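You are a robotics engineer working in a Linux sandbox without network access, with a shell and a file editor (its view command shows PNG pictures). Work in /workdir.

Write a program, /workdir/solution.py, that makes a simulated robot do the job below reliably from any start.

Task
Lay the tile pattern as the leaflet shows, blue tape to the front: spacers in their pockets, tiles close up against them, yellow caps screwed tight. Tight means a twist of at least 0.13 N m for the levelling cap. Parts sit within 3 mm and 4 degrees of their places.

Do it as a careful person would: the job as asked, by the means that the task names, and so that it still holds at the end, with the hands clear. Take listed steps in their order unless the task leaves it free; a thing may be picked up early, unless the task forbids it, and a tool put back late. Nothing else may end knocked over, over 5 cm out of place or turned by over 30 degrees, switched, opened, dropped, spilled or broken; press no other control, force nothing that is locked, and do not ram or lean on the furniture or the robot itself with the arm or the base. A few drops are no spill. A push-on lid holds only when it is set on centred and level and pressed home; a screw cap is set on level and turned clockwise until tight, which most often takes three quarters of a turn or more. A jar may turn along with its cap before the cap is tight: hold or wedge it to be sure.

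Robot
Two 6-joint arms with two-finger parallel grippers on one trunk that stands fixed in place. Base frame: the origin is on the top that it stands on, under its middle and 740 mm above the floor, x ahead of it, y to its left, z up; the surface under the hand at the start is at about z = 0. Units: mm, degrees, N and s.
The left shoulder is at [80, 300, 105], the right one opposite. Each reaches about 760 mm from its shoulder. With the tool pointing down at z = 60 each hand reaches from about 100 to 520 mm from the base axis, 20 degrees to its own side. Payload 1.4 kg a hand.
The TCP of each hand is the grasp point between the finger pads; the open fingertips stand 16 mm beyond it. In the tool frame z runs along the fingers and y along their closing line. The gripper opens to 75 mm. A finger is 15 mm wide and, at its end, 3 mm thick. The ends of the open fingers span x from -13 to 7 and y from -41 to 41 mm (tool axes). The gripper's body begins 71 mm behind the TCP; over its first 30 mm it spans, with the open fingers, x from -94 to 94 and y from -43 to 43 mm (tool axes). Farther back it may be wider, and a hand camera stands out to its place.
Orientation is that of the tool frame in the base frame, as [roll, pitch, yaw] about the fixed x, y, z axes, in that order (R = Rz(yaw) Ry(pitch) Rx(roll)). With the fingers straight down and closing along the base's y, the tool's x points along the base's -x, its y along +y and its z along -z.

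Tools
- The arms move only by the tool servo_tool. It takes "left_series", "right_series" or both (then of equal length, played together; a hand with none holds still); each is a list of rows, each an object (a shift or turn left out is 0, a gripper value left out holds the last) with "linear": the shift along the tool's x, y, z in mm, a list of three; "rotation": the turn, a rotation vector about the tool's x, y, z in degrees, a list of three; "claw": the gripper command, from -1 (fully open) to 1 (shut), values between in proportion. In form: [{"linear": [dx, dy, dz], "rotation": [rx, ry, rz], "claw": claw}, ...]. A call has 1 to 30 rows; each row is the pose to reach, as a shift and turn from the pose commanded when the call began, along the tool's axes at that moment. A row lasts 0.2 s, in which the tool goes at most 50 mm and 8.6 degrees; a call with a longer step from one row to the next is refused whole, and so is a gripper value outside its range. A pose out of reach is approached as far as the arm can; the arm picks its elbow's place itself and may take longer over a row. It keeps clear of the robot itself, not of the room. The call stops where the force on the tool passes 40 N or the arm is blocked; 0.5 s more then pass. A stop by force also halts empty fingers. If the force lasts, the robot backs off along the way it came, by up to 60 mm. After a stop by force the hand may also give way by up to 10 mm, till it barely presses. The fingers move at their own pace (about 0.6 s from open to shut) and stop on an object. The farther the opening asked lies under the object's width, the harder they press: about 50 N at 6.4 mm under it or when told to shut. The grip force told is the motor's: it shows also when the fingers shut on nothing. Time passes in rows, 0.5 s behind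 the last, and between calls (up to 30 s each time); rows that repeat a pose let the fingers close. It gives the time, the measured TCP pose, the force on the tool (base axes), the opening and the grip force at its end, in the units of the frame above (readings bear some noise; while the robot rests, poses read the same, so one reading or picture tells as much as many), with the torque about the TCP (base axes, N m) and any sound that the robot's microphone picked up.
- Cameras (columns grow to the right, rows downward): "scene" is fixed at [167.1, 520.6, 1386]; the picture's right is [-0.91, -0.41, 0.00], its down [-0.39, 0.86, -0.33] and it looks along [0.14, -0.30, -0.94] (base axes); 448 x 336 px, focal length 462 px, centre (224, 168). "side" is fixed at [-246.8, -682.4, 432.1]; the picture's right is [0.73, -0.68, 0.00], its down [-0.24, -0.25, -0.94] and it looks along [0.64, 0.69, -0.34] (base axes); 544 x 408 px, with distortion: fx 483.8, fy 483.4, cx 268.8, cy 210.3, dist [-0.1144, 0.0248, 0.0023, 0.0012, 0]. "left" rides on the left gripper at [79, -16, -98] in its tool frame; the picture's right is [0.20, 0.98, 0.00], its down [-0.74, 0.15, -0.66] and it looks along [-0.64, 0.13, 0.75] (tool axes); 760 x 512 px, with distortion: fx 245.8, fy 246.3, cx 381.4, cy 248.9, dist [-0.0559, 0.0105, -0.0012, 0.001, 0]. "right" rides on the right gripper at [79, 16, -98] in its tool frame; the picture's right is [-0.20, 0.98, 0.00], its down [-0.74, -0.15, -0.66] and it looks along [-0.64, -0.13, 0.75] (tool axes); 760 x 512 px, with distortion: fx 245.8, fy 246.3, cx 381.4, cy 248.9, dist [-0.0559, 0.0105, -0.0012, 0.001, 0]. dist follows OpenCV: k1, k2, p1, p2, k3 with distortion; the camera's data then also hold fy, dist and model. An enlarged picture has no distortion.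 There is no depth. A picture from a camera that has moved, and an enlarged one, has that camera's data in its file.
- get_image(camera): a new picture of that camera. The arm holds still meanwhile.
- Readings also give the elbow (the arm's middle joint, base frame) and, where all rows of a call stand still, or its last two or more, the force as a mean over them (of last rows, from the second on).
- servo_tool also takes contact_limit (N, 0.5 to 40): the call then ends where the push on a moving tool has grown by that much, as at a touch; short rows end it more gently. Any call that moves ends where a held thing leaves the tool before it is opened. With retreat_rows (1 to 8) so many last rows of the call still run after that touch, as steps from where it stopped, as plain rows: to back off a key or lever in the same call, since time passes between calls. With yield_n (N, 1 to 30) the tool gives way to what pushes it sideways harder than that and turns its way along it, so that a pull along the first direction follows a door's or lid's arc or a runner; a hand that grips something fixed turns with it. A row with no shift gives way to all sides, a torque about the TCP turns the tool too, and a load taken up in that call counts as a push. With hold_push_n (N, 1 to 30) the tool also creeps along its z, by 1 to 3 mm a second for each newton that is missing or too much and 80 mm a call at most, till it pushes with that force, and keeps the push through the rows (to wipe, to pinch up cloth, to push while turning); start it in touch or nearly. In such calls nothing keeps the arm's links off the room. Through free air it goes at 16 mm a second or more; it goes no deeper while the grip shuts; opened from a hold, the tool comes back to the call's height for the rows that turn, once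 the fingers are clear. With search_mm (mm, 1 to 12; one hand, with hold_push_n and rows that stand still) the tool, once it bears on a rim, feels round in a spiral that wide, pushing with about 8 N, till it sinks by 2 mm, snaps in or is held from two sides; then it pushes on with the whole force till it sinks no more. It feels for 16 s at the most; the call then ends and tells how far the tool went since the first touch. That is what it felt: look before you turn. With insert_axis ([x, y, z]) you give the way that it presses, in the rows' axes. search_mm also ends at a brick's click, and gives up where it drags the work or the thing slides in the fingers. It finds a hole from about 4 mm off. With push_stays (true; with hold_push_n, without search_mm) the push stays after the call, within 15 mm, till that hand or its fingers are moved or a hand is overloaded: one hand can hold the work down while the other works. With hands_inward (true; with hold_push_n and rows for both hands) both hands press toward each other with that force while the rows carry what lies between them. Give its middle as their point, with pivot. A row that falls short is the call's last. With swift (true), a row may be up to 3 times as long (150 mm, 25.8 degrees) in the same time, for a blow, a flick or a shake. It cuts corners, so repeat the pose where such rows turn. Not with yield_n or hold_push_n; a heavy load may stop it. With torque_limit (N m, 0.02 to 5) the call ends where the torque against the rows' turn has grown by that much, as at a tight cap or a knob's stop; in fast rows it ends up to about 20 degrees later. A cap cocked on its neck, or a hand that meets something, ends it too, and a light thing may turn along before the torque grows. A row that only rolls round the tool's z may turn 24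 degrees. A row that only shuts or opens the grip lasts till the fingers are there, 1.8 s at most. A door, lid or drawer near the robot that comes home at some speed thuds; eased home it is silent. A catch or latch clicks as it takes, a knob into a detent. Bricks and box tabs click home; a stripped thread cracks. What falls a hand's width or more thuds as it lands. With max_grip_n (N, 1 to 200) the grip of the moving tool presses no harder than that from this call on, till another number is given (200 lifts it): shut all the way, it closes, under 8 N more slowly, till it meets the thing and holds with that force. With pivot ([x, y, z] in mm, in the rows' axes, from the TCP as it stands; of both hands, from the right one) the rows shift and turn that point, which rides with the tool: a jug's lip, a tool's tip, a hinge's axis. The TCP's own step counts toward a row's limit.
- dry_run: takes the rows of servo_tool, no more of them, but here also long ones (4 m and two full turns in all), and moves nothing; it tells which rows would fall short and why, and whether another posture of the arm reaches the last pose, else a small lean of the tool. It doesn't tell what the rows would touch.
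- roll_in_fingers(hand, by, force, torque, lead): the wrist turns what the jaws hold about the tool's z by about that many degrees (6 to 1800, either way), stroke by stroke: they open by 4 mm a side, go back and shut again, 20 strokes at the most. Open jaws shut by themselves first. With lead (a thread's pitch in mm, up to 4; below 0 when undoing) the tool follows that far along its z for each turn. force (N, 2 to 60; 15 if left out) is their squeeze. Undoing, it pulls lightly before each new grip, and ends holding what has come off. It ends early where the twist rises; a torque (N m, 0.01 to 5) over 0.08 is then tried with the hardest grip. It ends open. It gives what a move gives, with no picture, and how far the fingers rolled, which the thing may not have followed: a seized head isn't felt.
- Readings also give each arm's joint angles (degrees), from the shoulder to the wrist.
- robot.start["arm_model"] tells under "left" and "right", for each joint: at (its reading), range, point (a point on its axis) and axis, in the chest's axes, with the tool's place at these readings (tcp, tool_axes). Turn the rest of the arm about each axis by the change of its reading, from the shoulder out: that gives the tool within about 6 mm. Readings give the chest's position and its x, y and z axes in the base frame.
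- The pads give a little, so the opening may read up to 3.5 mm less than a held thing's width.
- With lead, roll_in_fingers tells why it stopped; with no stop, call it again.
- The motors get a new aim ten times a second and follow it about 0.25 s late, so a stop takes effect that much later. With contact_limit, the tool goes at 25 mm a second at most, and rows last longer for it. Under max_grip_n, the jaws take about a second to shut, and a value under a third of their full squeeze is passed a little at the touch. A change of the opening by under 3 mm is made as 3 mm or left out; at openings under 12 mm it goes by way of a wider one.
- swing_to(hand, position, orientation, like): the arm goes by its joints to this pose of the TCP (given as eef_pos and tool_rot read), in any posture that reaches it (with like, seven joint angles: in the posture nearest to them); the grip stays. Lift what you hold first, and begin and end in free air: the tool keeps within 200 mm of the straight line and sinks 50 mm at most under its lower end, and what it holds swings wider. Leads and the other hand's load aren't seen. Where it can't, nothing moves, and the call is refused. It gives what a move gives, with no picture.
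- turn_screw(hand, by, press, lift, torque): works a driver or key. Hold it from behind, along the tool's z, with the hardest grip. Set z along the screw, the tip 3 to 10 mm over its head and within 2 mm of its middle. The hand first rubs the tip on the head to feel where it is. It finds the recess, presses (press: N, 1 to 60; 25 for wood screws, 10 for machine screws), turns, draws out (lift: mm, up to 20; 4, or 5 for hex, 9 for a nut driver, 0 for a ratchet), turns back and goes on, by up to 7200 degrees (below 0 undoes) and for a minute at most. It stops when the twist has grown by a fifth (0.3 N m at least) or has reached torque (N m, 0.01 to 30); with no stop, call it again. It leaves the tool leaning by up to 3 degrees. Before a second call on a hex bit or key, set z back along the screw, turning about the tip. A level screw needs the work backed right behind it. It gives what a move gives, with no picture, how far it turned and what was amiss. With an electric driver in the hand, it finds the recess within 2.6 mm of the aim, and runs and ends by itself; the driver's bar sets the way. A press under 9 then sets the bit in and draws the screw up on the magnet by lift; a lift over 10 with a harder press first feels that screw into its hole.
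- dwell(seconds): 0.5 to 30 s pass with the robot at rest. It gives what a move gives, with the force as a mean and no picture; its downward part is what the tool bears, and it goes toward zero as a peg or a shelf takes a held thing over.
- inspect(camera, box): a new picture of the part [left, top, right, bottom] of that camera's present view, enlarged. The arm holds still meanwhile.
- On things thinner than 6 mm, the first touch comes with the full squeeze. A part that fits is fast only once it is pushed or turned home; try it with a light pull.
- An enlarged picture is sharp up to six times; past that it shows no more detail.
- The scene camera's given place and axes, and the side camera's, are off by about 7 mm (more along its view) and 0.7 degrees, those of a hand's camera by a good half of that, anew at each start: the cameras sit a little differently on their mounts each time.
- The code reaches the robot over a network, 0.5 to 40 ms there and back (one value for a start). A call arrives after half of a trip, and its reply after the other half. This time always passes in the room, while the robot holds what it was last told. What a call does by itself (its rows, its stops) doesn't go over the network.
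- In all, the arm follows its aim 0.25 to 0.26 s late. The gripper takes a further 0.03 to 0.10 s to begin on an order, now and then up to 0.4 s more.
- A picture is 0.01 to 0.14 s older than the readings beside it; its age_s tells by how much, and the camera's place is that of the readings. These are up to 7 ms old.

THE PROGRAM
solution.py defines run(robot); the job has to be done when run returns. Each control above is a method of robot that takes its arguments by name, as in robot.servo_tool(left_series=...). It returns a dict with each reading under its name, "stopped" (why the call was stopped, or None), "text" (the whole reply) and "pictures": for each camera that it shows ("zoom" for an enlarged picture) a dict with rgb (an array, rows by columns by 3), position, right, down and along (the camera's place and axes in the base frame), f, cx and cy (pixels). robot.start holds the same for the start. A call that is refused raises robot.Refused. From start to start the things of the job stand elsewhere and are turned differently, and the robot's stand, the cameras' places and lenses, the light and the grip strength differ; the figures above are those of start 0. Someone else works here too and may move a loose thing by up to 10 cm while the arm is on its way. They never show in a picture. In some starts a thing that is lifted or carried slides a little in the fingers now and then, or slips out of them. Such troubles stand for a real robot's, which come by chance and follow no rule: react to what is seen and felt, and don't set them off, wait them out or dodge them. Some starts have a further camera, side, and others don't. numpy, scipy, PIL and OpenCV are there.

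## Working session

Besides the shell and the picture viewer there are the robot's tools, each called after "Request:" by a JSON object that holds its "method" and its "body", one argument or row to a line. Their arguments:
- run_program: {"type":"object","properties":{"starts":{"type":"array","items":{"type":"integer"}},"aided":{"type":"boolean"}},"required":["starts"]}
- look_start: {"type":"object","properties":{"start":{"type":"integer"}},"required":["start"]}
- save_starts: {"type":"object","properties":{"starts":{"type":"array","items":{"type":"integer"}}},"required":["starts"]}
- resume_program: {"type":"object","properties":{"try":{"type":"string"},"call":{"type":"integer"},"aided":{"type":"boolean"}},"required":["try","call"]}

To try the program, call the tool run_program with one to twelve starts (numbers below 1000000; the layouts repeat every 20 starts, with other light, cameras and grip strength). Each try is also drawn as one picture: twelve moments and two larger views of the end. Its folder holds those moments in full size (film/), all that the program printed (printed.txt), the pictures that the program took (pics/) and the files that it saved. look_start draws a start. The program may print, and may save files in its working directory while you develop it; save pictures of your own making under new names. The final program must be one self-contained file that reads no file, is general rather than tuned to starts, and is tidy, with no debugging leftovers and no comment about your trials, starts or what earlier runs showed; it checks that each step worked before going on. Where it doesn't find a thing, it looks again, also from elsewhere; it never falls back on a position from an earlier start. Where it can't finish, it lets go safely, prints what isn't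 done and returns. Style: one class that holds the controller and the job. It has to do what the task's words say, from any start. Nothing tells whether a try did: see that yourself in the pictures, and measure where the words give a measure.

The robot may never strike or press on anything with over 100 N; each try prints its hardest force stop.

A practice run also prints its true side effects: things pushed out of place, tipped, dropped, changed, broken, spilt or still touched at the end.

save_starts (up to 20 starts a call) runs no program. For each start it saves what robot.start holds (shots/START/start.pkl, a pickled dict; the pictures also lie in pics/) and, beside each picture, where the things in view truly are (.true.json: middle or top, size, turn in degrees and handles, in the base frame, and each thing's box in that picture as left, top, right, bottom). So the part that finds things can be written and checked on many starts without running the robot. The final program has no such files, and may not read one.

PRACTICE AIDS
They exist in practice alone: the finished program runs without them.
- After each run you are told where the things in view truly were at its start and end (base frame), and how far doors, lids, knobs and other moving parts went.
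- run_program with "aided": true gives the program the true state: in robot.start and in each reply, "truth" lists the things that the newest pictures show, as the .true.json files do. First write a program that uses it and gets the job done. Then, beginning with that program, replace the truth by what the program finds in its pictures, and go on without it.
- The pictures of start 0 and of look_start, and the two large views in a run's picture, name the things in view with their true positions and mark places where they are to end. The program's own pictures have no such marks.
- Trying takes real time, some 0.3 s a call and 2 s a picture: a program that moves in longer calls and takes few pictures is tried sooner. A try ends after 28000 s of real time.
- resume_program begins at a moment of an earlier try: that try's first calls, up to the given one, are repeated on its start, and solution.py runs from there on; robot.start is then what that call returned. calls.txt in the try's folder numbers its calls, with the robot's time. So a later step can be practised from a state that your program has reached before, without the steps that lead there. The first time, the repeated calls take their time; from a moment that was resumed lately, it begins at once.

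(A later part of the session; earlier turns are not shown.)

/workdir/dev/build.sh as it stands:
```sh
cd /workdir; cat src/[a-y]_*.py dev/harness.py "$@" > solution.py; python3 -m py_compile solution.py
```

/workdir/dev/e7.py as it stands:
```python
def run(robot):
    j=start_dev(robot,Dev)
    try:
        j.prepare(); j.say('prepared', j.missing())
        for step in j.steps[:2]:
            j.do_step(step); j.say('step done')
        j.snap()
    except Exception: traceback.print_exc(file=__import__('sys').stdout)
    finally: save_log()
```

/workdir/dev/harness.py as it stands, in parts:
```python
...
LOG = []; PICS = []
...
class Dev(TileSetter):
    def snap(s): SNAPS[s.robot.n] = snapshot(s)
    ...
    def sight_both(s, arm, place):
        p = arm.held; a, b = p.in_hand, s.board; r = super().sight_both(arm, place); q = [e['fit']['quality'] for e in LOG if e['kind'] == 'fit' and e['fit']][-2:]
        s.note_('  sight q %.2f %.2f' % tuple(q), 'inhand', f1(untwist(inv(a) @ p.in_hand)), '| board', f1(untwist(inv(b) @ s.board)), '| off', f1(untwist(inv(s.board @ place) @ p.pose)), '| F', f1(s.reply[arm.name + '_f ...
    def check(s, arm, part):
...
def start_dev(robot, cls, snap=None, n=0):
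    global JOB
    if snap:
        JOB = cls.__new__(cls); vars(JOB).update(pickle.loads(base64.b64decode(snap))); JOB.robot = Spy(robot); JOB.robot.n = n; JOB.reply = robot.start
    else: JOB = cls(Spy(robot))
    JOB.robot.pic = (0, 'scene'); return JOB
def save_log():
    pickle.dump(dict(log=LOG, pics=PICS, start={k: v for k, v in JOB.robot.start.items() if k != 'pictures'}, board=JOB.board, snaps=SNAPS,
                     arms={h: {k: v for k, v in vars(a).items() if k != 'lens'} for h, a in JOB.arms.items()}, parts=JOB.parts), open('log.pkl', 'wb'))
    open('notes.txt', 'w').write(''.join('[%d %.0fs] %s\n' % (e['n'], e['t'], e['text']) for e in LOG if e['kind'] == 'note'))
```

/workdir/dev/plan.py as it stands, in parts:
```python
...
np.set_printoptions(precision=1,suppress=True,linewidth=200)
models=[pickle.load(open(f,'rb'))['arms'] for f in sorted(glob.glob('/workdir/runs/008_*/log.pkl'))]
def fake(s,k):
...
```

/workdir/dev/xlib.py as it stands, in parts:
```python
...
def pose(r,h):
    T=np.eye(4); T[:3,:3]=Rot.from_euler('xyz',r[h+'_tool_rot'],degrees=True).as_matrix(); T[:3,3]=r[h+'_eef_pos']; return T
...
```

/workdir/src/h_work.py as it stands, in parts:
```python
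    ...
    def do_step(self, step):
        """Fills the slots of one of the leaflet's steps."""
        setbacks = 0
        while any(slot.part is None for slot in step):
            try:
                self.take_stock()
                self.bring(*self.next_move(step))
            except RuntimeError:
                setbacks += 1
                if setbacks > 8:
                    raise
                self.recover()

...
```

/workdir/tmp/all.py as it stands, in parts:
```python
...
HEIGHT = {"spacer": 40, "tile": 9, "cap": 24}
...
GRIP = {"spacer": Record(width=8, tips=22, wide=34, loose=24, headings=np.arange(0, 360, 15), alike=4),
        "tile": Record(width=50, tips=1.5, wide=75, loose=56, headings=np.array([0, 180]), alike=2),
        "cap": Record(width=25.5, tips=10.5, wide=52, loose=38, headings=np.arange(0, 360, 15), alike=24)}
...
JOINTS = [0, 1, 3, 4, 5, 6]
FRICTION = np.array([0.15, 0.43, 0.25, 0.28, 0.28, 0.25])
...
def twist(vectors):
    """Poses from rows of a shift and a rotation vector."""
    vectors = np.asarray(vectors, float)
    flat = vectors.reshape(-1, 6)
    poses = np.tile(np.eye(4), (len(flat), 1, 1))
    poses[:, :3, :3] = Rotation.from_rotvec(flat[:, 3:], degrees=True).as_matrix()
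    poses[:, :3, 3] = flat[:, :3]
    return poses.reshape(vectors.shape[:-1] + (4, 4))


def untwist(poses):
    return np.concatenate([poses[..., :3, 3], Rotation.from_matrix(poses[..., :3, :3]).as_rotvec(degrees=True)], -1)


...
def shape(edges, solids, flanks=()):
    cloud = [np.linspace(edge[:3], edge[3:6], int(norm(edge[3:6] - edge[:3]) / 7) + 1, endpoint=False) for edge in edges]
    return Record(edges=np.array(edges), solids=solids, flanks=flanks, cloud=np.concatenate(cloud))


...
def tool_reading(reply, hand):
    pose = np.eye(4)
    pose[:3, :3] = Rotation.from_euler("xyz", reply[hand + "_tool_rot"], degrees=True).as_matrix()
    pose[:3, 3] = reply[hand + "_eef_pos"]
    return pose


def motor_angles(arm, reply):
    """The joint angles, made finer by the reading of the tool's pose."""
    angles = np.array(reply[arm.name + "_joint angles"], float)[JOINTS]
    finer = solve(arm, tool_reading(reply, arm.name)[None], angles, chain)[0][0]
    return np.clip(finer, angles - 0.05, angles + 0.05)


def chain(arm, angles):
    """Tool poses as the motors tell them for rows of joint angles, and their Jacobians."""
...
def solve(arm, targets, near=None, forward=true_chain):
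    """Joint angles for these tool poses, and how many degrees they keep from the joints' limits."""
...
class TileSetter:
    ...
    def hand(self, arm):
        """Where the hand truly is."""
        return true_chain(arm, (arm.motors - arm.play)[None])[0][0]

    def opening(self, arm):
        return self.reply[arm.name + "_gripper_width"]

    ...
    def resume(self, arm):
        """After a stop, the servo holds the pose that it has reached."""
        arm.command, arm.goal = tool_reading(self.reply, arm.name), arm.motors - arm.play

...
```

View /workdir/tmp/a.png

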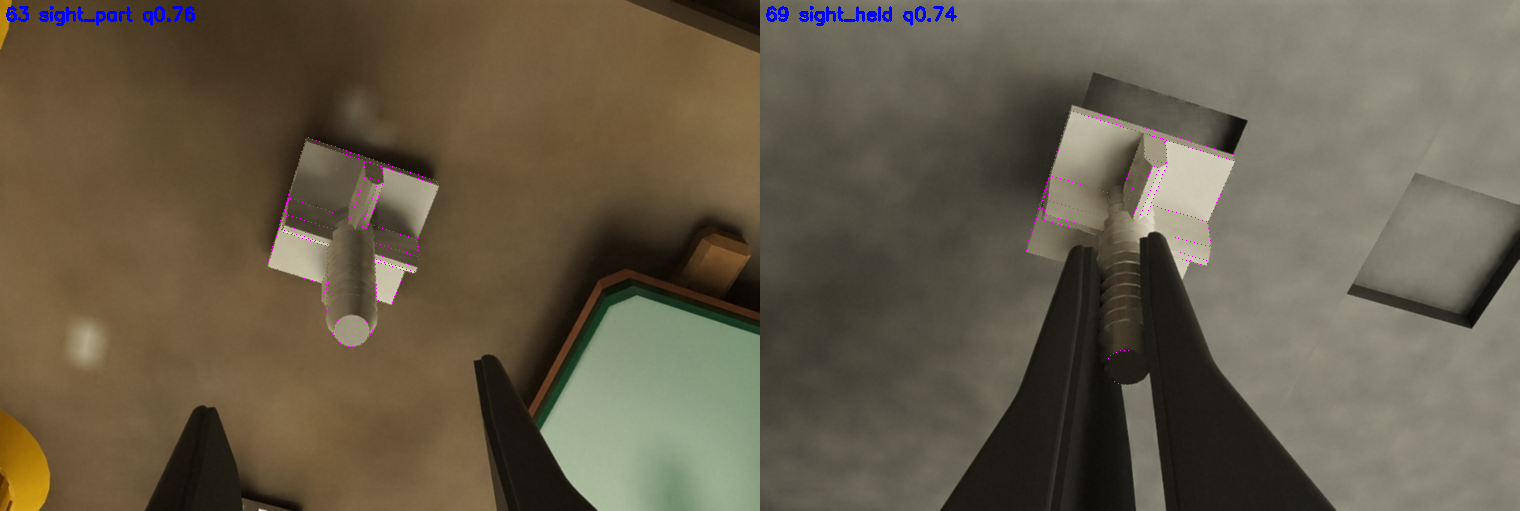

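```bash
cd /workdir && cat > dev/mock.py <<'E'
# python3 dev/mock.py run call 'code' : runs code on a snapshot with an ideal robot and ideal vision (catches python errors)
import sys,pickle,base64,glob,os
os.chdir('/workdir')
src=''.join(open(f).read() for f in sorted(glob.glob('src/[a-y]_*.py')))+open('dev/harness.py').read()
exec(compile(src,'all','exec')); open('tmp/all.py','w').write(src)
D=pickle.load(open(glob.glob(f'runs/{sys.argv[1]}')[0]+'/log.pkl','rb')); n=int(sys.argv[2]) or max(D['snaps'])
class Mock:
    class Refused(Exception): pass
    def __init__(s): s.start={}; s.t=0
    def bind(s,j):
        s.j=j; s.cmd={h:a.command.copy() for h,a in j.arms.items()}; s.q={h:a.motors.copy() for h,a in j.arms.items()}; s.w={h:75. for h in j.arms}; s.c=dict(s.w); s.sag={h:a.sag.copy() for h,a in j.arms.items()}; j.reply=s.rep()
    def rep(s,**k):
        r=dict(t=s.t,stopped=None,text='',pictures={})
        for h,a in s.j.arms.items():
            P=chain(a,s.q[h][None])[0][0]; q=np.zeros(7); q[JOINTS]=s.q[h]
            r.update({h+'_eef_pos':P[:3,3],h+'_tool_rot':Rotation.from_matrix(P[:3,:3]).as_euler('xyz',degrees=True),h+'_joint angles':q.round(1),h+'_gripper_width':s.w[h],h+'_ft_force':np.zeros(3),h+'_ft_torque':np.zeros(3),h+'_grip_force':0})
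        r.update(k); return r
    def servo_tool(s,**k):
        for h,a in s.j.arms.items():
            rows=k.get(h+'_series')
            if not rows: continue
            assert 1<=len(rows)<=30
            c0=s.cmd[h]; last=np.eye(4)
            for row in rows:
                T=twist(np.r_[row.get('linear',[0]*3),row.get('rotation',[0]*3)]); d=untwist(inv(last)@T); last=T
                assert norm(d[:3])<=50 and (norm(d[3:])<=8.6 or norm(d[3:5])<1e-6 and norm(d[3:])<=24),d
                s.cmd[h]=c0@T; q,room=solve(a,s.cmd[h][None],s.q[h]+s.sag[h],chain); q=q[0]-s.sag[h]
                s.q[h]=np.clip(s.q[h],q-FRICTION,q+FRICTION); s.t+=.2
                if 'claw' in row: s.c[h]=(1-row['claw'])*37.5
            tcp=s.j.hand(a)[:3,3]; near=[GRIP[p.kind].width-1.5 for p in sorted(s.j.parts,key=lambda p:-p.pose[2,3]) if p is a.held or norm(p.pose[:2,3]-tcp[:2])<14 and tcp[2]-p.pose[2,3]<HEIGHT[p.kind]+16]
            s.w[h]=max([s.c[h]]+near[:1])
        s.t+=.5; return s.rep()
    def pic(s): return dict(rgb=np.zeros((512,760,3)),f=246,cx=380,cy=256)
    def get_image(s,camera): return s.rep(pictures={camera:s.pic()})
    def inspect(s,camera,box): assert 0<=box[0]<box[2]<=760 and 0<=box[1]<box[3]<=512,box; return s.rep(pictures={'zoom':s.pic()})
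    def dwell(s,seconds): s.t+=seconds; return s.rep()
    def roll_in_fingers(s,**k): s.t+=10; return s.rep(text='tight')
def _locate(views,pieces,guess,offsets,grain,spread,blockers=(),**k):
    assert np.asarray(offsets).shape[1]==6 and len(spread)==6
    return Record(pose=guess,offset=np.zeros(6),quality=.8,seen=100,doubt=np.ones(6)*.1,merit=3)
def polish(views,pieces,fit,*a,**k): return fit
def glaze_hues(v,p): return np.array([1,-1.])
m=Mock(); j=start_dev(m,Dev,base64.b64encode(D['snaps'][n]),n); m.bind(j)
try: exec(sys.argv[3])
finally:
    if len(sys.argv)>4: print(''.join('[%d %.0fs] %s\n' % (e['n'], e['t'], e['text']) for e in LOG if e['kind'] == 'note' and sys.argv[4] in e['text']))
    print('end t %.0f calls %d cpu %.0f'%(m.t,j.robot.n,time.process_time()))
E
cat > dev/resume.sh <<'E'
# sh dev/resume.sh run call dev/eN.py : solution.py with the snapshot of that call embedded as SNAP, SNAPN
cd /workdir; python3 - "$1" "$2" <<'P'
import sys,pickle,base64
D=pickle.load(open(f'runs/{sys.argv[1]}/log.pkl','rb')); n=int(sys.argv[2]); print('snaps',sorted(D['snaps']))
open('tmp/snap.py','w').write('SNAP=%r\nSNAPN=%d\n'%(base64.b64encode(D['snaps'][n]).decode(),n))
P
sh dev/build.sh tmp/snap.py "$3"; ls -la solution.py
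E
python3 dev/mock.py 012_start5 0 'for s in j.steps[:4]: j.do_step(s)' '' 2>&1 | tail -60
```

```text
[195 180s]   took; seen off 0.0 -0.0 0.0 -0.0 0.0 0.0 width 48.5
[199 189s]   sight q 0.80 0.80 inhand -0.0 0.0 0.0 0.0 -0.0 0.0 | board -0.0 0.0 0.0 0.0 0.0 -0.0 | off -0.1 0.1 21.0 0.0 -0.0 -0.0 | F 0.0 0.0 0.0
[200 190s]   aim x1 0.1 0.0 0.0 0.0 0.0 0.0
[203 191s]   sight q 0.80 0.80 inhand 0.0 -0.0 0.0 -0.0 0.0 0.0 | board -0.0 0.0 0.0 0.0 0.0 -0.0 | off -0.2 0.1 -2.0 -0.0 0.0 -0.0 | F 0.0 0.0 0.0
[207 193s]   check q 0.80 0.80 -104.2 59.1 -2.0 -0.0 0.0 -0.0
[209 196s]   aim x1 0.1 0.0 -0.0 -0.0 -0.0 0.0
[214 200s]   check q 0.80 0.80 -104.2 54.0 0.0 0.0 0.0 0.0
[214 200s]   done -0.2 0.0 0.0 0.0 0.0
[214 200s] bring cream 374.5 -217.7 right cost 13 lean 0 to 104.0 59.0 0.0 
[218 210s]   aim x1 -0.1 -0.0 0.0 0.0 -0.0 -0.0
[219 211s]   took; seen off 0.0 0.0 0.0 0.0 -0.0 -0.0 width 48.5
[223 221s]   sight q 0.80 0.80 inhand 0.0 -0.0 0.0 -0.0 -0.0 0.0 | board -0.0 0.0 0.0 0.0 0.0 -0.0 | off 0.2 0.1 21.0 0.0 -0.0 -0.0 | F 0.0 0.0 0.0
[224 222s]   aim x1 0.1 -0.0 0.0 -0.0 0.0 -0.0
[227 223s]   sight q 0.80 0.80 inhand -0.0 0.0 0.0 -0.0 0.0 0.0 | board -0.0 0.0 0.0 0.0 0.0 -0.0 | off 0.2 0.1 -2.0 -0.0 -0.0 0.0 | F 0.0 0.0 0.0
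[231 225s]   check q 0.80 0.80 104.2 59.1 -2.0 -0.0 -0.0 0.0
[233 228s]   aim x1 0.1 -0.0 -0.0 0.0 -0.0 -0.0
[238 232s]   check q 0.80 0.80 104.2 54.0 0.0 0.0 0.0 -0.0
[238 232s]   done 0.2 -0.0 0.0 0.0 0.0
[238 232s] bring red 368.4 294.8 left cost 16 lean 4 to 0.0 59.0 0.0 
[242 243s]   aim x1 -0.1 0.0 0.0 -0.0 -0.0 0.0
[243 243s]   took; seen off 0.0 -0.0 0.0 -0.0 0.0 0.0 width 48.5
[247 252s]   sight q 0.80 0.80 inhand -0.0 0.0 -0.0 -0.0 0.0 -0.0 | board -0.0 0.0 0.0 0.0 0.0 -0.0 | off -0.0 0.0 21.0 -0.0 -0.0 -0.0 | F 0.0 0.0 0.0
[248 254s]   aim x1 0.0 0.0 0.0 0.0 0.0 0.0
[251 255s]   sight q 0.80 0.80 inhand 0.0 -0.0 0.0 0.0 0.0 -0.0 | board -0.0 0.0 0.0 0.0 0.0 -0.0 | off -0.2 0.1 -2.0 0.0 -0.0 -0.0 | F 0.0 0.0 0.0
[255 257s]   check q 0.80 0.80 -0.2 59.1 -2.0 0.0 -0.0 -0.0
[257 260s]   aim x1 0.0 0.0 -0.0 -0.0 -0.0 0.0
[262 264s]   check q 0.80 0.80 -0.2 54.0 0.0 0.0 0.0 -0.0
[262 264s]   done -0.2 -0.0 0.0 0.0 0.0
[262 264s] bring red 261.3 426.1 left cost 10 lean 0 to -104.0 -59.0 0.0 
[266 273s]   aim x1 -0.0 0.0 -0.0 -0.0 0.0 0.0
[267 274s]   took; seen off 0.0 0.0 0.0 -0.0 -0.0 0.0 width 48.5
[271 283s]   sight q 0.80 0.80 inhand 0.0 0.0 0.0 -0.0 0.0 0.0 | board -0.0 0.0 0.0 0.0 0.0 -0.0 | off -0.1 0.1 21.0 0.0 -0.0 0.0 | F 0.0 0.0 0.0
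[272 284s]   aim x1 0.0 0.0 0.0 0.0 0.0 0.0
[275 285s]   sight q 0.80 0.80 inhand 0.0 -0.0 0.0 0.0 0.0 -0.0 | board -0.0 0.0 0.0 0.0 0.0 -0.0 | off -0.0 -0.0 -2.0 -0.0 0.0 -0.0 | F 0.0 0.0 0.0
[279 287s]   check q 0.80 0.80 -104.0 -59.0 -2.0 -0.0 0.0 -0.0
[281 290s]   aim x1 0.0 0.0 -0.0 -0.0 -0.0 0.0
[286 294s]   check q 0.80 0.80 -104.0 -54.0 0.0 0.0 0.0 -0.0
[286 294s]   done -0.0 -0.0 0.0 0.0 0.0
[286 294s] bring cream 479.7 -216.7 right cost 12 lean 0 to 104.0 -59.0 0.0 
[290 305s]   aim x1 -0.1 0.0 -0.0 -0.0 0.0 -0.0
[291 305s]   took; seen off 0.0 -0.0 0.0 0.0 -0.0 -0.0 width 48.5
[295 314s]   sight q 0.80 0.80 inhand 0.0 0.0 -0.0 -0.0 -0.0 0.0 | board -0.0 0.0 0.0 0.0 0.0 -0.0 | off 0.1 0.2 21.0 0.0 -0.0 0.0 | F 0.0 0.0 0.0
[296 316s]   aim x1 0.0 -0.0 -0.0 0.0 -0.0 -0.0
[299 317s]   sight q 0.80 0.80 inhand 0.0 0.0 -0.0 0.0 -0.0 -0.0 | board -0.0 0.0 0.0 0.0 0.0 -0.0 | off 0.0 -0.0 -2.0 -0.0 -0.0 0.0 | F 0.0 0.0 0.0
[303 319s]   check q 0.80 0.80 104.0 -59.0 -2.0 -0.0 -0.0 0.0
[305 322s]   aim x1 0.0 -0.0 -0.0 0.0 -0.0 -0.0
[310 325s]   check q 0.80 0.80 104.0 -54.0 0.0 0.0 0.0 -0.0
[310 325s]   done 0.0 -0.0 0.0 0.0 0.0
[310 325s] bring green 270.5 -218.2 right cost 10 lean 0 to 0.0 -59.0 0.0 
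[314 336s]   aim x1 -0.1 0.0 0.0 0.0 -0.0 -0.0
[315 336s]   took; seen off -0.0 0.0 0.0 -0.0 0.0 0.0 width 48.5
[319 345s]   sight q 0.80 0.80 inhand 0.0 0.0 0.0 -0.0 -0.0 0.0 | board -0.0 0.0 0.0 0.0 0.0 -0.0 | off 0.1 0.1 21.0 0.0 0.0 0.0 | F 0.0 0.0 0.0
[320 347s]   aim x1 0.1 -0.0 0.1 -0.0 0.0 0.0
[323 348s]   sight q 0.80 0.80 inhand 0.0 0.0 -0.0 -0.0 0.0 -0.0 | board -0.0 0.0 0.0 0.0 0.0 -0.0 | off 0.1 0.2 -2.0 -0.0 -0.0 -0.0 | F 0.0 0.0 0.0
[327 350s]   check q 0.80 0.80 0.1 -58.8 -2.0 -0.0 -0.0 -0.0
[329 353s]   aim x1 0.0 -0.1 -0.0 -0.0 0.0 -0.0
[334 357s]   check q 0.80 0.80 0.1 -54.0 0.0 0.0 0.0 0.0
[334 357s]   done 0.1 -0.0 0.0 0.0 0.0

end t 357 calls 334 cpu 5
```

```bash
cd /workdir && sed -i 's/steps\[:2\]/steps[:4]/' dev/e7.py && sed -i 's/setbacks > 8/setbacks > 3/' src/h_work.py && sh dev/build.sh dev/e7.py
```

```text
(no output)
```

Request:
{"method": "run_program", "body": {
  "starts": [5,9,3,11]
}}

```text
start 5: the program ran to its end; ended at 176 s after 103 calls; force stops 0; side effects: tl spacer1 is still touched; picture: runs/013_start5/film.png
truly, at the start (base frame, mm): backer board middle [370.0, 40.0, 23.0], turned -90.0 degrees; glazed tile middle [370.0, 425.0, 23.0], turned -90.0 degrees; glazed tile middle [265.0, 295.0, 23.0], turned -90.0 degrees; glazed tile middle [370.0, -215.0, 23.0], turned -90.0 degrees; glazed tile middle [475.0, 295.0, 23.0], turned -90.0 degrees; glazed tile middle [475.0, -215.0, 23.0], turned -90.0 degrees; glazed tile middle [265.0, 425.0, 23.0], turned -90.0 degrees; glazed tile middle [265.0, -215.0, 23.0], turned -90.0 degrees; glazed tile middle [370.0, 295.0, 23.0], turned -90.0 degrees; glazed tile middle [475.0, 425.0, 23.0], turned -90.0 degrees; levelling spacer middle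 [250.0, -310.0, 32.0], turned -90.0 degrees; levelling spacer middle [330.0, -310.0, 32.0], turned -90.0 degrees; levelling spacer middle [410.0, -310.0, 32.0], turned -90.0 degrees; levelling spacer middle [490.0, -310.0, 32.0], turned -90.0 degrees; levelling cap middle [235.0, -391.0, 24.0], turned -148.0 degrees; levelling cap middle [330.0, -372.0, 24.0], turned -90.0 degrees
truly, at the end (base frame, mm): backer board middle [370.0, 40.0, 23.0], turned -90.0 degrees; glazed tile middle [370.0, 425.0, 23.0], turned -90.0 degrees; glazed tile middle [265.0, 295.0, 23.0], turned -90.0 degrees; glazed tile middle [370.0, -215.0, 23.0], turned -90.0 degrees; glazed tile middle [475.0, 295.0, 23.0], turned -90.0 degrees; glazed tile middle [475.0, -215.0, 23.0], turned -90.0 degrees; glazed tile middle [265.0, 425.0, 23.0], turned -90.0 degrees; glazed tile middle [265.0, -215.0, 23.0], turned -90.0 degrees; glazed tile middle [370.0, 295.0, 23.0], turned -90.0 degrees; glazed tile middle [475.0, 425.0, 23.0], turned -90.0 degrees; levelling spacer middle [397.0, -12.0, 41.0], turned -180.0 degrees; levelling spacer middle [286.0, -14.0, 66.0], turned -180.0 degrees; levelling spacer middle [410.0, -310.0, 32.0], turned -90.0 degrees; levelling spacer middle [343.0, -12.0, 41.0], turned 180.0 degrees; levelling cap middle [235.0, -391.0, 24.0], turned -148.0 degrees; levelling cap middle [330.0, -372.0, 24.0], turned -90.0 degrees
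[59 103s] prepared []
[99 163s] SETBACK a pose is out of reach
Traceback (most recent call last):
  File "solution.py", line 1259, in do_step
    self.bring(*self.next_move(step))
    ~~~~~~~~~~^^^^^^^^^^^^^^^^^^^^^^^
  File "solution.py", line 1337, in bring
    super().bring(part, slot, route)
    ~~~~~~~~~~~~~^^^^^^^^^^^^^^^^^^^
  File "solution.py", line 1228, in bring
    self.set_down(route.arm, route.place, route.rise)
    ~~~~~~~~~~~~~^^^^^^^^^^^^^^^^^^^^^^^^^^^^^^^^^^^^
  File "solution.py", line 1157, in set_down
    self.travel(arm, frame(z=rise + 8) @ self.board @ place @ inv(part.in_hand))
    ~~~~~~~~~~~^^^^^^^^^^^^^^^^^^^^^^^^^^^^^^^^^^^^^^^^^^^^^^^^^^^^^^^^^^^^^^^^^
  File "solution.py", line 814, in travel
    fall = self.joints_for(arm, [tops[1], *between(tops[1], target, int((tops[1, 2, 3] - target[2, 3]) / 14) + 1)])
  File "solution.py", line 772, in joints_for
    raise RuntimeError("a pose is out of reach")
RuntimeError: a pose is out of reach

During handling of the above exception, another exception occurred:

Traceback (most recent call last):
  File "solution.py", line 1360, in run
    j.do_step(step); j.say('step done')
    ~~~~~~~~~^^^^^^
  File "solution.py", line 1264, in do_step
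    self.recover()
    ~~~~~~~~~~~~^^
  File "solution.py", line 1344, in recover
    s.say('SETBACK', sys.exc_info()[1]); s.note_('SETBACK', sys.exc_info()[1]); super().recover()
                                                                                ~~~~~~~~~~~~~~~^^
  File "solution.py", line 1249, in recover
    self.set_down(arm, turned[costs.argmin()], 13)
    ~~~~~~~~~~~~~^^^^^^^^^^^^^^^^^^^^^^^^^^^^^^^^^
  File "solution.py", line 1159, in set_down
    goal = self.sight_both(arm, place)
  File "solution.py", line 1330, in sight_both
    p = arm.held; a, b = p.in_hand, s.board; r = super().sight_both(arm, place); q = [e['fit']['quality'] for e in LOG if e['kind'] == 'fit' and e['fit']][-2:]
                                                 ~~~~~~~~~~~~~~~~~~^^^^^^^^^^^^
  File "solution.py", line 1143, in sight_both
    self.sight_held(arm, views[1:])
    ~~~~~~~~~~~~~~~^^^^^^^^^^^^^^^^
  File "solution.py", line 1027, in sight_held
    raise RuntimeError(f"the {part.kind} is not seen in the fingers")
RuntimeError: the spacer is not seen in the fingers

start 9: the program ran to its end; ended at 298 s after 174 calls; force stops 0; side effects: none; picture: runs/013_start9/film.png
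truly, at the start (base frame, mm): backer board middle [320.0, -60.0, 23.0], turned -90.0 degrees; glazed tile middle [320.0, 325.0, 23.0], turned -90.0 degrees; glazed tile middle [215.0, 195.0, 23.0], turned -90.0 degrees; glazed tile middle [320.0, -315.0, 23.0], turned -90.0 degrees; glazed tile middle [425.0, 195.0, 23.0], turned -90.0 degrees; glazed tile middle [425.0, -315.0, 23.0], turned -90.0 degrees; glazed tile middle [215.0, 325.0, 23.0], turned -90.0 degrees; glazed tile middle [215.0, -315.0, 23.0], turned -90.0 degrees; glazed tile middle [320.0, 195.0, 23.0], turned -90.0 degrees; glazed tile middle [425.0, 325.0, 23.0], turned -90.0 degrees; levelling spacer middle [200.0, -410.0, 32.0], turned -90.0 degrees; levelling spacer middle [280.0, -410.0, 32.0], turned -90.0 degrees; levelling spacer middle [360.0, -410.0, 32.0], turned -90.0 degrees; levelling spacer middle [440.0, -410.0, 32.0], turned -90.0 degrees; levelling cap middle [200.0, -472.0, 24.0], turned -90.0 degrees; levelling cap middle [261.0, -468.0, 24.0], turned 85.0 degrees
truly, at the end (base frame, mm): backer board middle [320.0, -60.0, 23.0], turned -90.0 degrees; glazed tile middle [320.0, 325.0, 23.0], turned -90.0 degrees; glazed tile middle [215.0, 195.0, 23.0], turned -90.0 degrees; glazed tile middle [320.0, -315.0, 23.0], turned -90.0 degrees; glazed tile middle [425.0, 195.0, 23.0], turned -90.0 degrees; glazed tile middle [425.0, -315.0, 23.0], turned -90.0 degrees; glazed tile middle [215.0, 325.0, 23.0], turned -90.0 degrees; glazed tile middle [321.0, 44.0, 29.0], turned 89.0 degrees; glazed tile middle [320.0, 195.0, 23.0], turned -90.0 degrees; glazed tile middle [321.0, -61.0, 29.0], turned 90.0 degrees; levelling spacer middle [348.0, -8.0, 41.0], turned 180.0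 degrees; levelling spacer middle [293.0, -112.0, 41.0], turned 180.0 degrees; levelling spacer middle [293.0, -8.0, 41.0], turned -180.0 degrees; levelling spacer middle [347.0, -113.0, 41.0], turned -180.0 degrees; levelling cap middle [200.0, -472.0, 24.0], turned -90.0 degrees; levelling cap middle [261.0, -468.0, 24.0], turned 85.0 degrees
[54 104s] prepared ['red']
[76 140s] SETBACK the spacer is not where it was
[132 223s] step done
[172 294s] SETBACK no tile can be brought to its place
[173 297s] SETBACK no tile can be brought to its place
[174 298s] SETBACK no tile can be brought to its place
Traceback (most recent call last):
  File "solution.py", line 1360, in run
    j.do_step(step); j.say('step done')
    ~~~~~~~~~^^^^^^
  File "solution.py", line 1259, in do_step
    self.bring(*self.next_move(step))
                ~~~~~~~~~~~~~~^^^^^^
  File "solution.py", line 1339, in next_move
    def next_move(s, step): s.snap(); return super().next_move(step)
                                             ~~~~~~~~~~~~~~~~~^^^^^^
  File "solution.py", line 1113, in next_move
    raise RuntimeError(f"no {step[0].kind} can be brought to its place")
RuntimeError: no tile can be brought to its place

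start 3: the program ran to its end; ended at 168 s after 91 calls; force stops 0; side effects: tl spacer2 is still touched; picture: runs/013_start3/film.png
truly, at the start (base frame, mm): backer board middle [357.0, 119.0, 23.0], turned -89.0 degrees; glazed tile middle [352.0, 504.0, 23.0], turned -89.0 degrees; glazed tile middle [249.0, 373.0, 23.0], turned -89.0 degrees; glazed tile middle [359.0, -136.0, 23.0], turned -89.0 degrees; glazed tile middle [459.0, 375.0, 23.0], turned -89.0 degrees; glazed tile middle [464.0, -135.0, 23.0], turned -89.0 degrees; glazed tile middle [247.0, 503.0, 23.0], turned -89.0 degrees; glazed tile middle [254.0, -137.0, 23.0], turned -89.0 degrees; glazed tile middle [354.0, 374.0, 23.0], turned -89.0 degrees; glazed tile middle [457.0, 505.0, 23.0], turned -89.0 degrees; levelling spacer middle [240.0, -232.0, 32.0], turned -89.0 degrees; levelling spacer middle [330.0, -243.0, 32.0], turned 172.0 degrees; levelling spacer middle [400.0, -230.0, 32.0], turned -89.0 degrees; levelling spacer middle [493.0, -235.0, 32.0], turned -23.0 degrees; levelling cap middle [229.0, -306.0, 24.0], turned 138.0 degrees; levelling cap middle [321.0, -293.0, 24.0], turned -89.0 degrees
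truly, at the end (base frame, mm): backer board middle [357.0, 119.0, 23.0], turned -89.0 degrees; glazed tile middle [352.0, 504.0, 23.0], turned -89.0 degrees; glazed tile middle [249.0, 373.0, 23.0], turned -89.0 degrees; glazed tile middle [359.0, -136.0, 23.0], turned -89.0 degrees; glazed tile middle [459.0, 375.0, 23.0], turned -89.0 degrees; glazed tile middle [464.0, -135.0, 23.0], turned -89.0 degrees; glazed tile middle [247.0, 503.0, 23.0], turned -89.0 degrees; glazed tile middle [254.0, -137.0, 23.0], turned -89.0 degrees; glazed tile middle [354.0, 374.0, 23.0], turned -89.0 degrees; glazed tile middle [457.0, 505.0, 23.0], turned -89.0 degrees; levelling spacer middle [240.0, -232.0, 32.0], turned -89.0 degrees; levelling spacer middle [330.0, -243.0, 32.0], turned 172.0 degrees; levelling spacer middle [276.0, 6.0, 64.0], turned -179.0 degrees; levelling spacer middle [493.0, -235.0, 32.0], turned -23.0 degrees; levelling cap middle [229.0, -306.0, 24.0], turned 138.0 degrees; levelling cap middle [321.0, -293.0, 24.0], turned -89.0 degrees
[59 104s] prepared ['spacer']
[88 165s] SETBACK the spacer is not seen in the fingers
Traceback (most recent call last):
  File "solution.py", line 1259, in do_step
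    self.bring(*self.next_move(step))
    ~~~~~~~~~~^^^^^^^^^^^^^^^^^^^^^^^
  File "solution.py", line 1337, in bring
    super().bring(part, slot, route)
    ~~~~~~~~~~~~~^^^^^^^^^^^^^^^^^^^
  File "solution.py", line 1228, in bring
    self.set_down(route.arm, route.place, route.rise)
    ~~~~~~~~~~~~~^^^^^^^^^^^^^^^^^^^^^^^^^^^^^^^^^^^^
  File "solution.py", line 1159, in set_down
    goal = self.sight_both(arm, place)
  File "solution.py", line 1330, in sight_both
    p = arm.held; a, b = p.in_hand, s.board; r = super().sight_both(arm, place); q = [e['fit']['quality'] for e in LOG if e['kind'] == 'fit' and e['fit']][-2:]
                                                 ~~~~~~~~~~~~~~~~~~^^^^^^^^^^^^
  File "solution.py", line 1143, in sight_both
    self.sight_held(arm, views[1:])
    ~~~~~~~~~~~~~~~^^^^^^^^^^^^^^^^
  File "solution.py", line 1027, in sight_held
    raise RuntimeError(f"the {part.kind} is not seen in the fingers")
RuntimeError: the spacer is not seen in the fingers

During handling of the above exception, another exception occurred:

Traceback (most recent call last):
  File "solution.py", line 1360, in run
    j.do_step(step); j.say('step done')
    ~~~~~~~~~^^^^^^
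  File "solution.py", line 1264, in do_step
    self.recover()
    ~~~~~~~~~~~~^^
  File "solution.py", line 1344, in recover
    s.say('SETBACK', sys.exc_info()[1]); s.note_('SETBACK', sys.exc_info()[1]); super().recover()
                                                                                ~~~~~~~~~~~~~~~^^
  File "solution.py", line 1249, in recover
    self.set_down(arm, turned[costs.argmin()], 13)
    ~~~~~~~~~~~~~^^^^^^^^^^^^^^^^^^^^^^^^^^^^^^^^^
  File "solution.py", line 1159, in set_down
    goal = self.sight_both(arm, place)
  File "solution.py", line 1330, in sight_both
    p = arm.held; a, b = p.in_hand, s.board; r = super().sight_both(arm, place); q = [e['fit']['quality'] for e in LOG if e['kind'] == 'fit' and e['fit']][-2:]
                                                 ~~~~~~~~~~~~~~~~~~^^^^^^^^^^^^
  File "solution.py", line 1143, in sight_both
    self.sight_held(arm, views[1:])
    ~~~~~~~~~~~~~~~^^^^^^^^^^^^^^^^
  File "solution.py", line 1027, in sight_held
    raise RuntimeError(f"the {part.kind} is not seen in the fingers")
RuntimeError: the spacer is not seen in the fingers

start 11: the program ran to its end; ended at 698 s after 493 calls; force stops 0; side effects: none; picture: runs/013_start11/film.png
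truly, at the start (base frame, mm): backer board middle [296.0, 46.0, 23.0], turned -6.0 degrees; glazed tile middle [320.0, 475.0, 23.0], turned -90.0 degrees; glazed tile middle [215.0, 345.0, 23.0], turned -90.0 degrees; glazed tile middle [320.0, -165.0, 23.0], turned -90.0 degrees; glazed tile middle [425.0, 345.0, 23.0], turned -90.0 degrees; glazed tile middle [425.0, -165.0, 23.0], turned -90.0 degrees; glazed tile middle [215.0, 475.0, 23.0], turned -90.0 degrees; glazed tile middle [215.0, -165.0, 23.0], turned -90.0 degrees; glazed tile middle [320.0, 345.0, 23.0], turned -90.0 degrees; glazed tile middle [425.0, 475.0, 23.0], turned -90.0 degrees; levelling spacer middle [200.0, -260.0, 32.0], turned -90.0 degrees; levelling spacer middle [287.0, -268.0, 32.0], turned 8.0 degrees; levelling spacer middle [377.0, -256.0, 32.0], turned -177.0 degrees; levelling spacer middle [440.0, -260.0, 32.0], turned -90.0 degrees; levelling cap middle [200.0, -322.0, 24.0], turned -90.0 degrees; levelling cap middle [280.0, -322.0, 24.0], turned -90.0 degrees
truly, at the end (base frame, mm): backer board middle [296.0, 46.0, 23.0], turned -6.0 degrees; glazed tile middle [400.0, 36.0, 29.0], turned 175.0 degrees; glazed tile middle [215.0, 345.0, 23.0], turned -90.0 degrees; glazed tile middle [320.0, -165.0, 23.0], turned -90.0 degrees; glazed tile middle [198.0, 116.0, 29.0], turned 175.0 degrees; glazed tile middle [296.0, 45.0, 29.0], turned 174.0 degrees; glazed tile middle [215.0, 475.0, 23.0], turned -90.0 degrees; glazed tile middle [192.0, 57.0, 29.0], turned 174.0 degrees; glazed tile middle [320.0, 345.0, 23.0], turned -90.0 degrees; glazed tile middle [404.0, 91.0, 29.0], turned 175.0 degrees; levelling spacer middle [351.0, 68.0, 41.0], turned -94.0 degrees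; levelling spacer middle [345.0, 13.0, 41.0], turned -6.0 degrees; levelling spacer middle [242.0, 24.0, 41.0], turned 174.0 degrees; levelling spacer middle [247.0, 79.0, 41.0], turned -96.0 degrees; levelling cap middle [200.0, -322.0, 24.0], turned -90.0 degrees; levelling cap middle [280.0, -322.0, 24.0], turned -90.0 degrees
[55 104s] prepared ['red']
[152 235s] SETBACK the spacer does not go down
[215 313s] step done
[306 451s] step done
[349 503s] SETBACK the tile is not where it was set down
[401 579s] SETBACK the tile does not go down
[420 603s] SETBACK the board is not where it was
Traceback (most recent call last):
  File "solution.py", line 1360, in run
    j.do_step(step); j.say('step done')
    ~~~~~~~~~^^^^^^
  File "solution.py", line 1259, in do_step
    self.bring(*self.next_move(step))
    ~~~~~~~~~~^^^^^^^^^^^^^^^^^^^^^^^
  File "solution.py", line 1337, in bring
    super().bring(part, slot, route)
    ~~~~~~~~~~~~~^^^^^^^^^^^^^^^^^^^
  File "solution.py", line 1235, in bring
    raise RuntimeError(f"the {part.kind} does not sit in its place")
RuntimeError: the tile does not sit in its place
```

```bash
cd /workdir; for s in 5 3 9; do echo == $s; grep -v survey runs/013_start$s/notes.txt | cut -c1-190; done
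```

```text
== 5
[59 103s] bring spacer 494.3 -307.5 right cost 0 lean 0 to 52.0 -27.0 -4.0 
[62 111s]   aim x1 -0.1 0.5 0.2 -0.0 -0.0 -0.1
[63 112s]   took; seen off -0.2 -0.7 0.5 -0.3 -0.4 -1.5 width 6.1
[66 118s]   sight q 0.76 0.85 inhand -0.3 -0.1 -0.4 -0.1 0.4 0.7 | board -0.3 0.8 0.6 0.0 -0.1 0.0 | off -2.3 -2.8 12.4 -0.4 0.7 0.6 | F 1.6 0.0 1.6
[70 125s]   aim x4 0.6 -0.4 1.2 0.1 -0.2 -0.1
[73 126s]   sight q 0.78 0.84 inhand -0.0 -0.1 0.1 -0.2 -0.0 -0.0 | board -0.3 -0.1 0.4 -0.0 0.1 -0.0 | off -0.0 0.2 0.4 -0.1 0.1 -0.0 | F 1.2 0.8 3.8
[77 129s]   check q 0.83 0.80 52.0 -26.8 -3.6 -0.1 -0.0 -0.0
[77 129s]   done 0.0 0.2 0.0 -0.0 0.0
[77 129s] bring spacer 254.5 -310.6 right cost 0 lean 0 to 52.0 27.0 -4.0 
[80 137s]   aim x1 -0.3 0.6 -0.6 -0.2 0.2 -0.0
[81 138s]   took; seen off 1.0 -0.5 -0.4 -0.1 -0.2 -0.4 width 6.1
[84 144s]   sight q 0.75 0.68 inhand -0.5 0.1 0.0 0.5 0.1 -1.6 | board -0.3 1.0 0.6 0.0 0.1 0.1 | off -2.8 -2.0 16.0 0.1 0.3 -2.0 | F 1.7 1.0 1.9
[88 151s]   aim x4 0.5 -0.7 0.6 0.1 -0.1 0.1
[91 152s]   sight q 0.73 0.67 inhand 0.1 0.0 -0.3 -0.1 -0.0 0.0 | board -0.2 0.3 -0.0 0.1 -0.0 -0.1 | off 0.1 0.2 0.2 -0.1 0.1 -0.1 | F 0.4 0.6 2.6
[95 155s]   check q 0.69 0.75 52.0 27.2 -3.4 0.1 0.0 0.1
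[95 155s]   done -0.0 0.2 0.0 0.1 0.0
[95 155s] bring spacer 335.4 -310.7 right cost 9 lean 0 to -52.0 -27.0 -4.0 
[98 162s]   aim x1 -0.4 -0.2 -0.9 -0.1 0.3 -0.1
[99 163s]   took; seen off 1.0 1.0 -1.1 0.2 0.1 0.2 width 6.3
[99 163s] SETBACK a pose is out of reach
== 3
[79 145s] bring spacer 404.5 -228.1 right cost 0 lean 0 to 110.0 -80.0 0.0 RELAY
[84 158s]   aim x3 -0.3 -0.6 -0.2 -0.1 0.2 0.2
[85 159s]   took; seen off 2.6 -1.2 -3.0 -0.0 0.1 -0.5 width 5.9
[88 165s] SETBACK the spacer is not seen in the fingers
== 9
[57 109s] bring spacer 348.1 -420.5 right cost 2 lean 0 to -52.0 -27.0 -4.0 
[61 119s]   aim x1 0.0 0.8 -0.0 -0.2 0.3 -0.2
[62 120s]   took; seen off 3.5 2.8 -0.2 -0.3 -0.3 0.4 width 6.2
[66 127s]   sight q 0.75 0.87 inhand -0.2 0.2 -0.2 -0.4 0.5 -0.2 | board -0.3 0.2 -0.1 0.0 0.2 -0.1 | off -0.8 -1.8 14.2 -0.8 0.4 -0.2 | F 0.7 1.6 1.4
[67 130s]   aim x1 0.2 0.1 -0.0 -0.0 -0.1 -0.1
[70 130s]   sight q 0.75 0.81 inhand 0.1 0.0 -0.2 -0.1 0.1 0.1 | board -0.6 -0.7 0.0 0.0 0.0 0.1 | off 0.1 0.3 0.3 -0.0 0.1 0.2 | F 1.5 1.6 5.0
[74 134s]   check q 0.82 0.78 -52.0 -26.7 -3.4 -0.1 0.1 0.2
[74 134s]   done 0.0 0.3 -0.0 0.2 0.0
[74 134s] bring spacer 426.5 -421.1 right cost 0 lean 0 to -52.0 27.0 -4.0 
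[76 140s] SETBACK the spacer is not where it was
[79 145s] bring spacer 191.7 -415.3 right cost 0 lean 0 to -52.0 27.0 -4.0 
[82 152s]   aim x1 0.7 0.7 0.2 -0.2 0.2 -0.0
[83 153s]   took; seen off -1.6 -1.2 -0.5 -0.6 0.3 -0.4 width 6.2
[87 160s]   sight q 0.75 0.67 inhand -0.3 0.1 -0.0 -0.2 0.2 -1.1 | board 1.8 1.5 -0.7 -0.1 0.0 -0.2 | off -3.8 -3.5 15.0 -0.7 0.3 -0.9 | F 1.2 1.1 1.2
[91 168s]   aim x4 -0.9 0.9 0.6 0.2 0.1 0.3
[94 169s]   sight q 0.74 0.65 inhand 0.1 0.1 -0.2 0.1 0.1 -0.1 | board -0.0 -0.3 -0.0 0.1 -0.1 -0.0 | off -0.0 -0.2 0.4 -0.1 0.2 0.1 | F 1.2 0.0 3.2
[98 172s]   check q 0.67 0.79 -52.1 26.8 -3.3 0.1 0.0 0.1
[98 172s]   done -0.1 -0.2 -0.0 0.1 0.0
[98 172s] bring spacer 265.7 -419.1 right cost 0 lean 0 to 52.0 -27.0 -4.0 
[101 181s]   aim x1 0.3 -0.9 -0.1 0.2 -0.0 -0.1
[102 182s]   took; seen off 4.9 3.0 -0.5 -0.4 0.1 0.7 width 6.2
[106 189s]   sight q 0.74 0.67 inhand -0.4 0.0 0.1 -0.3 0.3 -0.4 | board 0.5 1.0 0.1 0.1 -0.0 -0.2 | off -1.9 -1.8 14.5 -0.6 0.4 -0.2 | F -0.7 -1.4 1.4
[107 192s]   aim x1 -0.6 -0.0 0.1 -0.0 0.1 -0.1
[110 193s]   sight q 0.75 0.62 inhand 0.2 0.0 -0.1 -0.0 -0.1 -0.1 | board 0.2 0.1 -0.0 -0.1 0.0 -0.2 | off -0.1 0.3 0.5 0.0 0.2 0.2 | F -0.5 0.9 4.6
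[114 196s]   check q 0.69 0.78 51.9 -26.7 -3.4 -0.0 -0.0 0.0
[114 196s]   done -0.1 0.3 0.0 0.0 0.0
[114 196s] bring spacer 381.4 -434.0 right cost 0 lean 0 to 52.0 27.0 -4.0 
[117 204s]   aim x1 0.4 -0.6 0.2 -0.0 -0.1 0.2
[118 205s]   took; seen off 0.9 0.5 -1.8 -0.2 0.2 0.3 width 6.4
[121 212s]   sight q 0.78 0.60 inhand 0.3 0.3 0.3 -0.3 -0.0 0.1 | board 0.6 1.3 -0.0 0.3 0.0 -0.1 | off 0.7 -0.8 13.8 -0.6 -0.0 -0.1 | F -0.5 0.1 0.6
[125 219s]   aim x4 0.2 -0.0 0.1 -0.1 -0.0 -0.0
[128 220s]   sight q 0.76 0.65 inhand 0.1 -0.0 -0.1 -0.0 -0.1 -0.1 | board -0.4 -0.4 -0.2 -0.1 -0.1 0.0 | off -0.0 0.1 0.5 0.0 0.2 -0.1 | F 1.9 0.6 2.2
[132 223s]   check q 0.62 0.77 51.6 27.2 -3.0 0.1 -0.0 0.1
[132 223s]   done -0.4 0.2 0.0 0.1 0.0
[132 223s] bring cream 412.8 331.9 left cost 7 lean 4 to 0.0 0.0 0.0 
[136 235s]   aim x1 -0.4 0.5 0.4 -0.1 0.3 0.1
[137 237s]   took; seen off -0.7 -1.1 -0.9 -0.3 -0.0 -0.1 width 49.3
[141 245s]   sight q 0.78 0.65 inhand -0.2 0.1 -0.2 0.2 -0.0 0.0 | board -2.9 -0.0 1.4 0.2 0.0 0.4 | off 3.2 -1.4 41.1 -0.6 0.2 -0.7 | F 3.9 -4.9 0.6
[145 252s]   aim x4 -0.0 0.1 -0.2 -0.2 -0.1 0.1
[148 254s]   sight q 0.68 0.64 inhand -0.0 0.0 -0.0 0.1 0.0 -0.0 | board -0.6 -0.2 0.2 -0.0 0.2 -0.1 | off 0.5 0.5 -0.1 0.2 -0.1 0.0 | F 1.8 -2.4 1.9
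[152 258s]   check q 0.62 0.78 0.4 0.4 -0.1 0.2 -0.0 -0.0
[152 258s]   done 0.4 0.4 0.0 -0.0 0.0
[152 258s] bring green 206.7 -321.3 right cost 6 lean 4 to -104.0 0.0 0.0 
[156 272s]   aim x1 0.3 -0.2 0.1 -0.2 0.0 -0.3
[157 273s]   took; seen off 1.3 -0.5 -1.0 0.1 1.1 -0.3 width 49.3
[161 281s]   sight q 0.81 0.57 inhand 1.2 -0.2 -0.1 0.4 0.1 -0.1 | board -0.8 0.2 0.8 -0.2 0.0 0.3 | off 1.3 -0.3 44.5 0.3 0.1 -0.1 | F 1.0 1.9 0.0
[165 288s]   aim x4 -0.3 0.8 2.4 -0.1 0.2 -0.1
[168 291s]   sight q 0.66 0.58 inhand -0.1 0.0 -0.1 -0.0 0.1 -0.0 | board 0.4 -0.1 -0.0 0.0 -0.1 -0.1 | off -0.4 1.0 0.6 -0.3 0.5 -0.4 | F -0.8 0.6 0.2
[172 294s]   check q 0.59 0.73 -104.3 1.0 -0.5 0.1 0.2 -0.5
[172 294s]   done -0.3 1.0 0.0 -0.5 0.0
[172 294s] SETBACK no tile can be brought to its place
[173 297s] SETBACK no tile can be brought to its place
[174 298s] SETBACK no tile can be brought to its place
```

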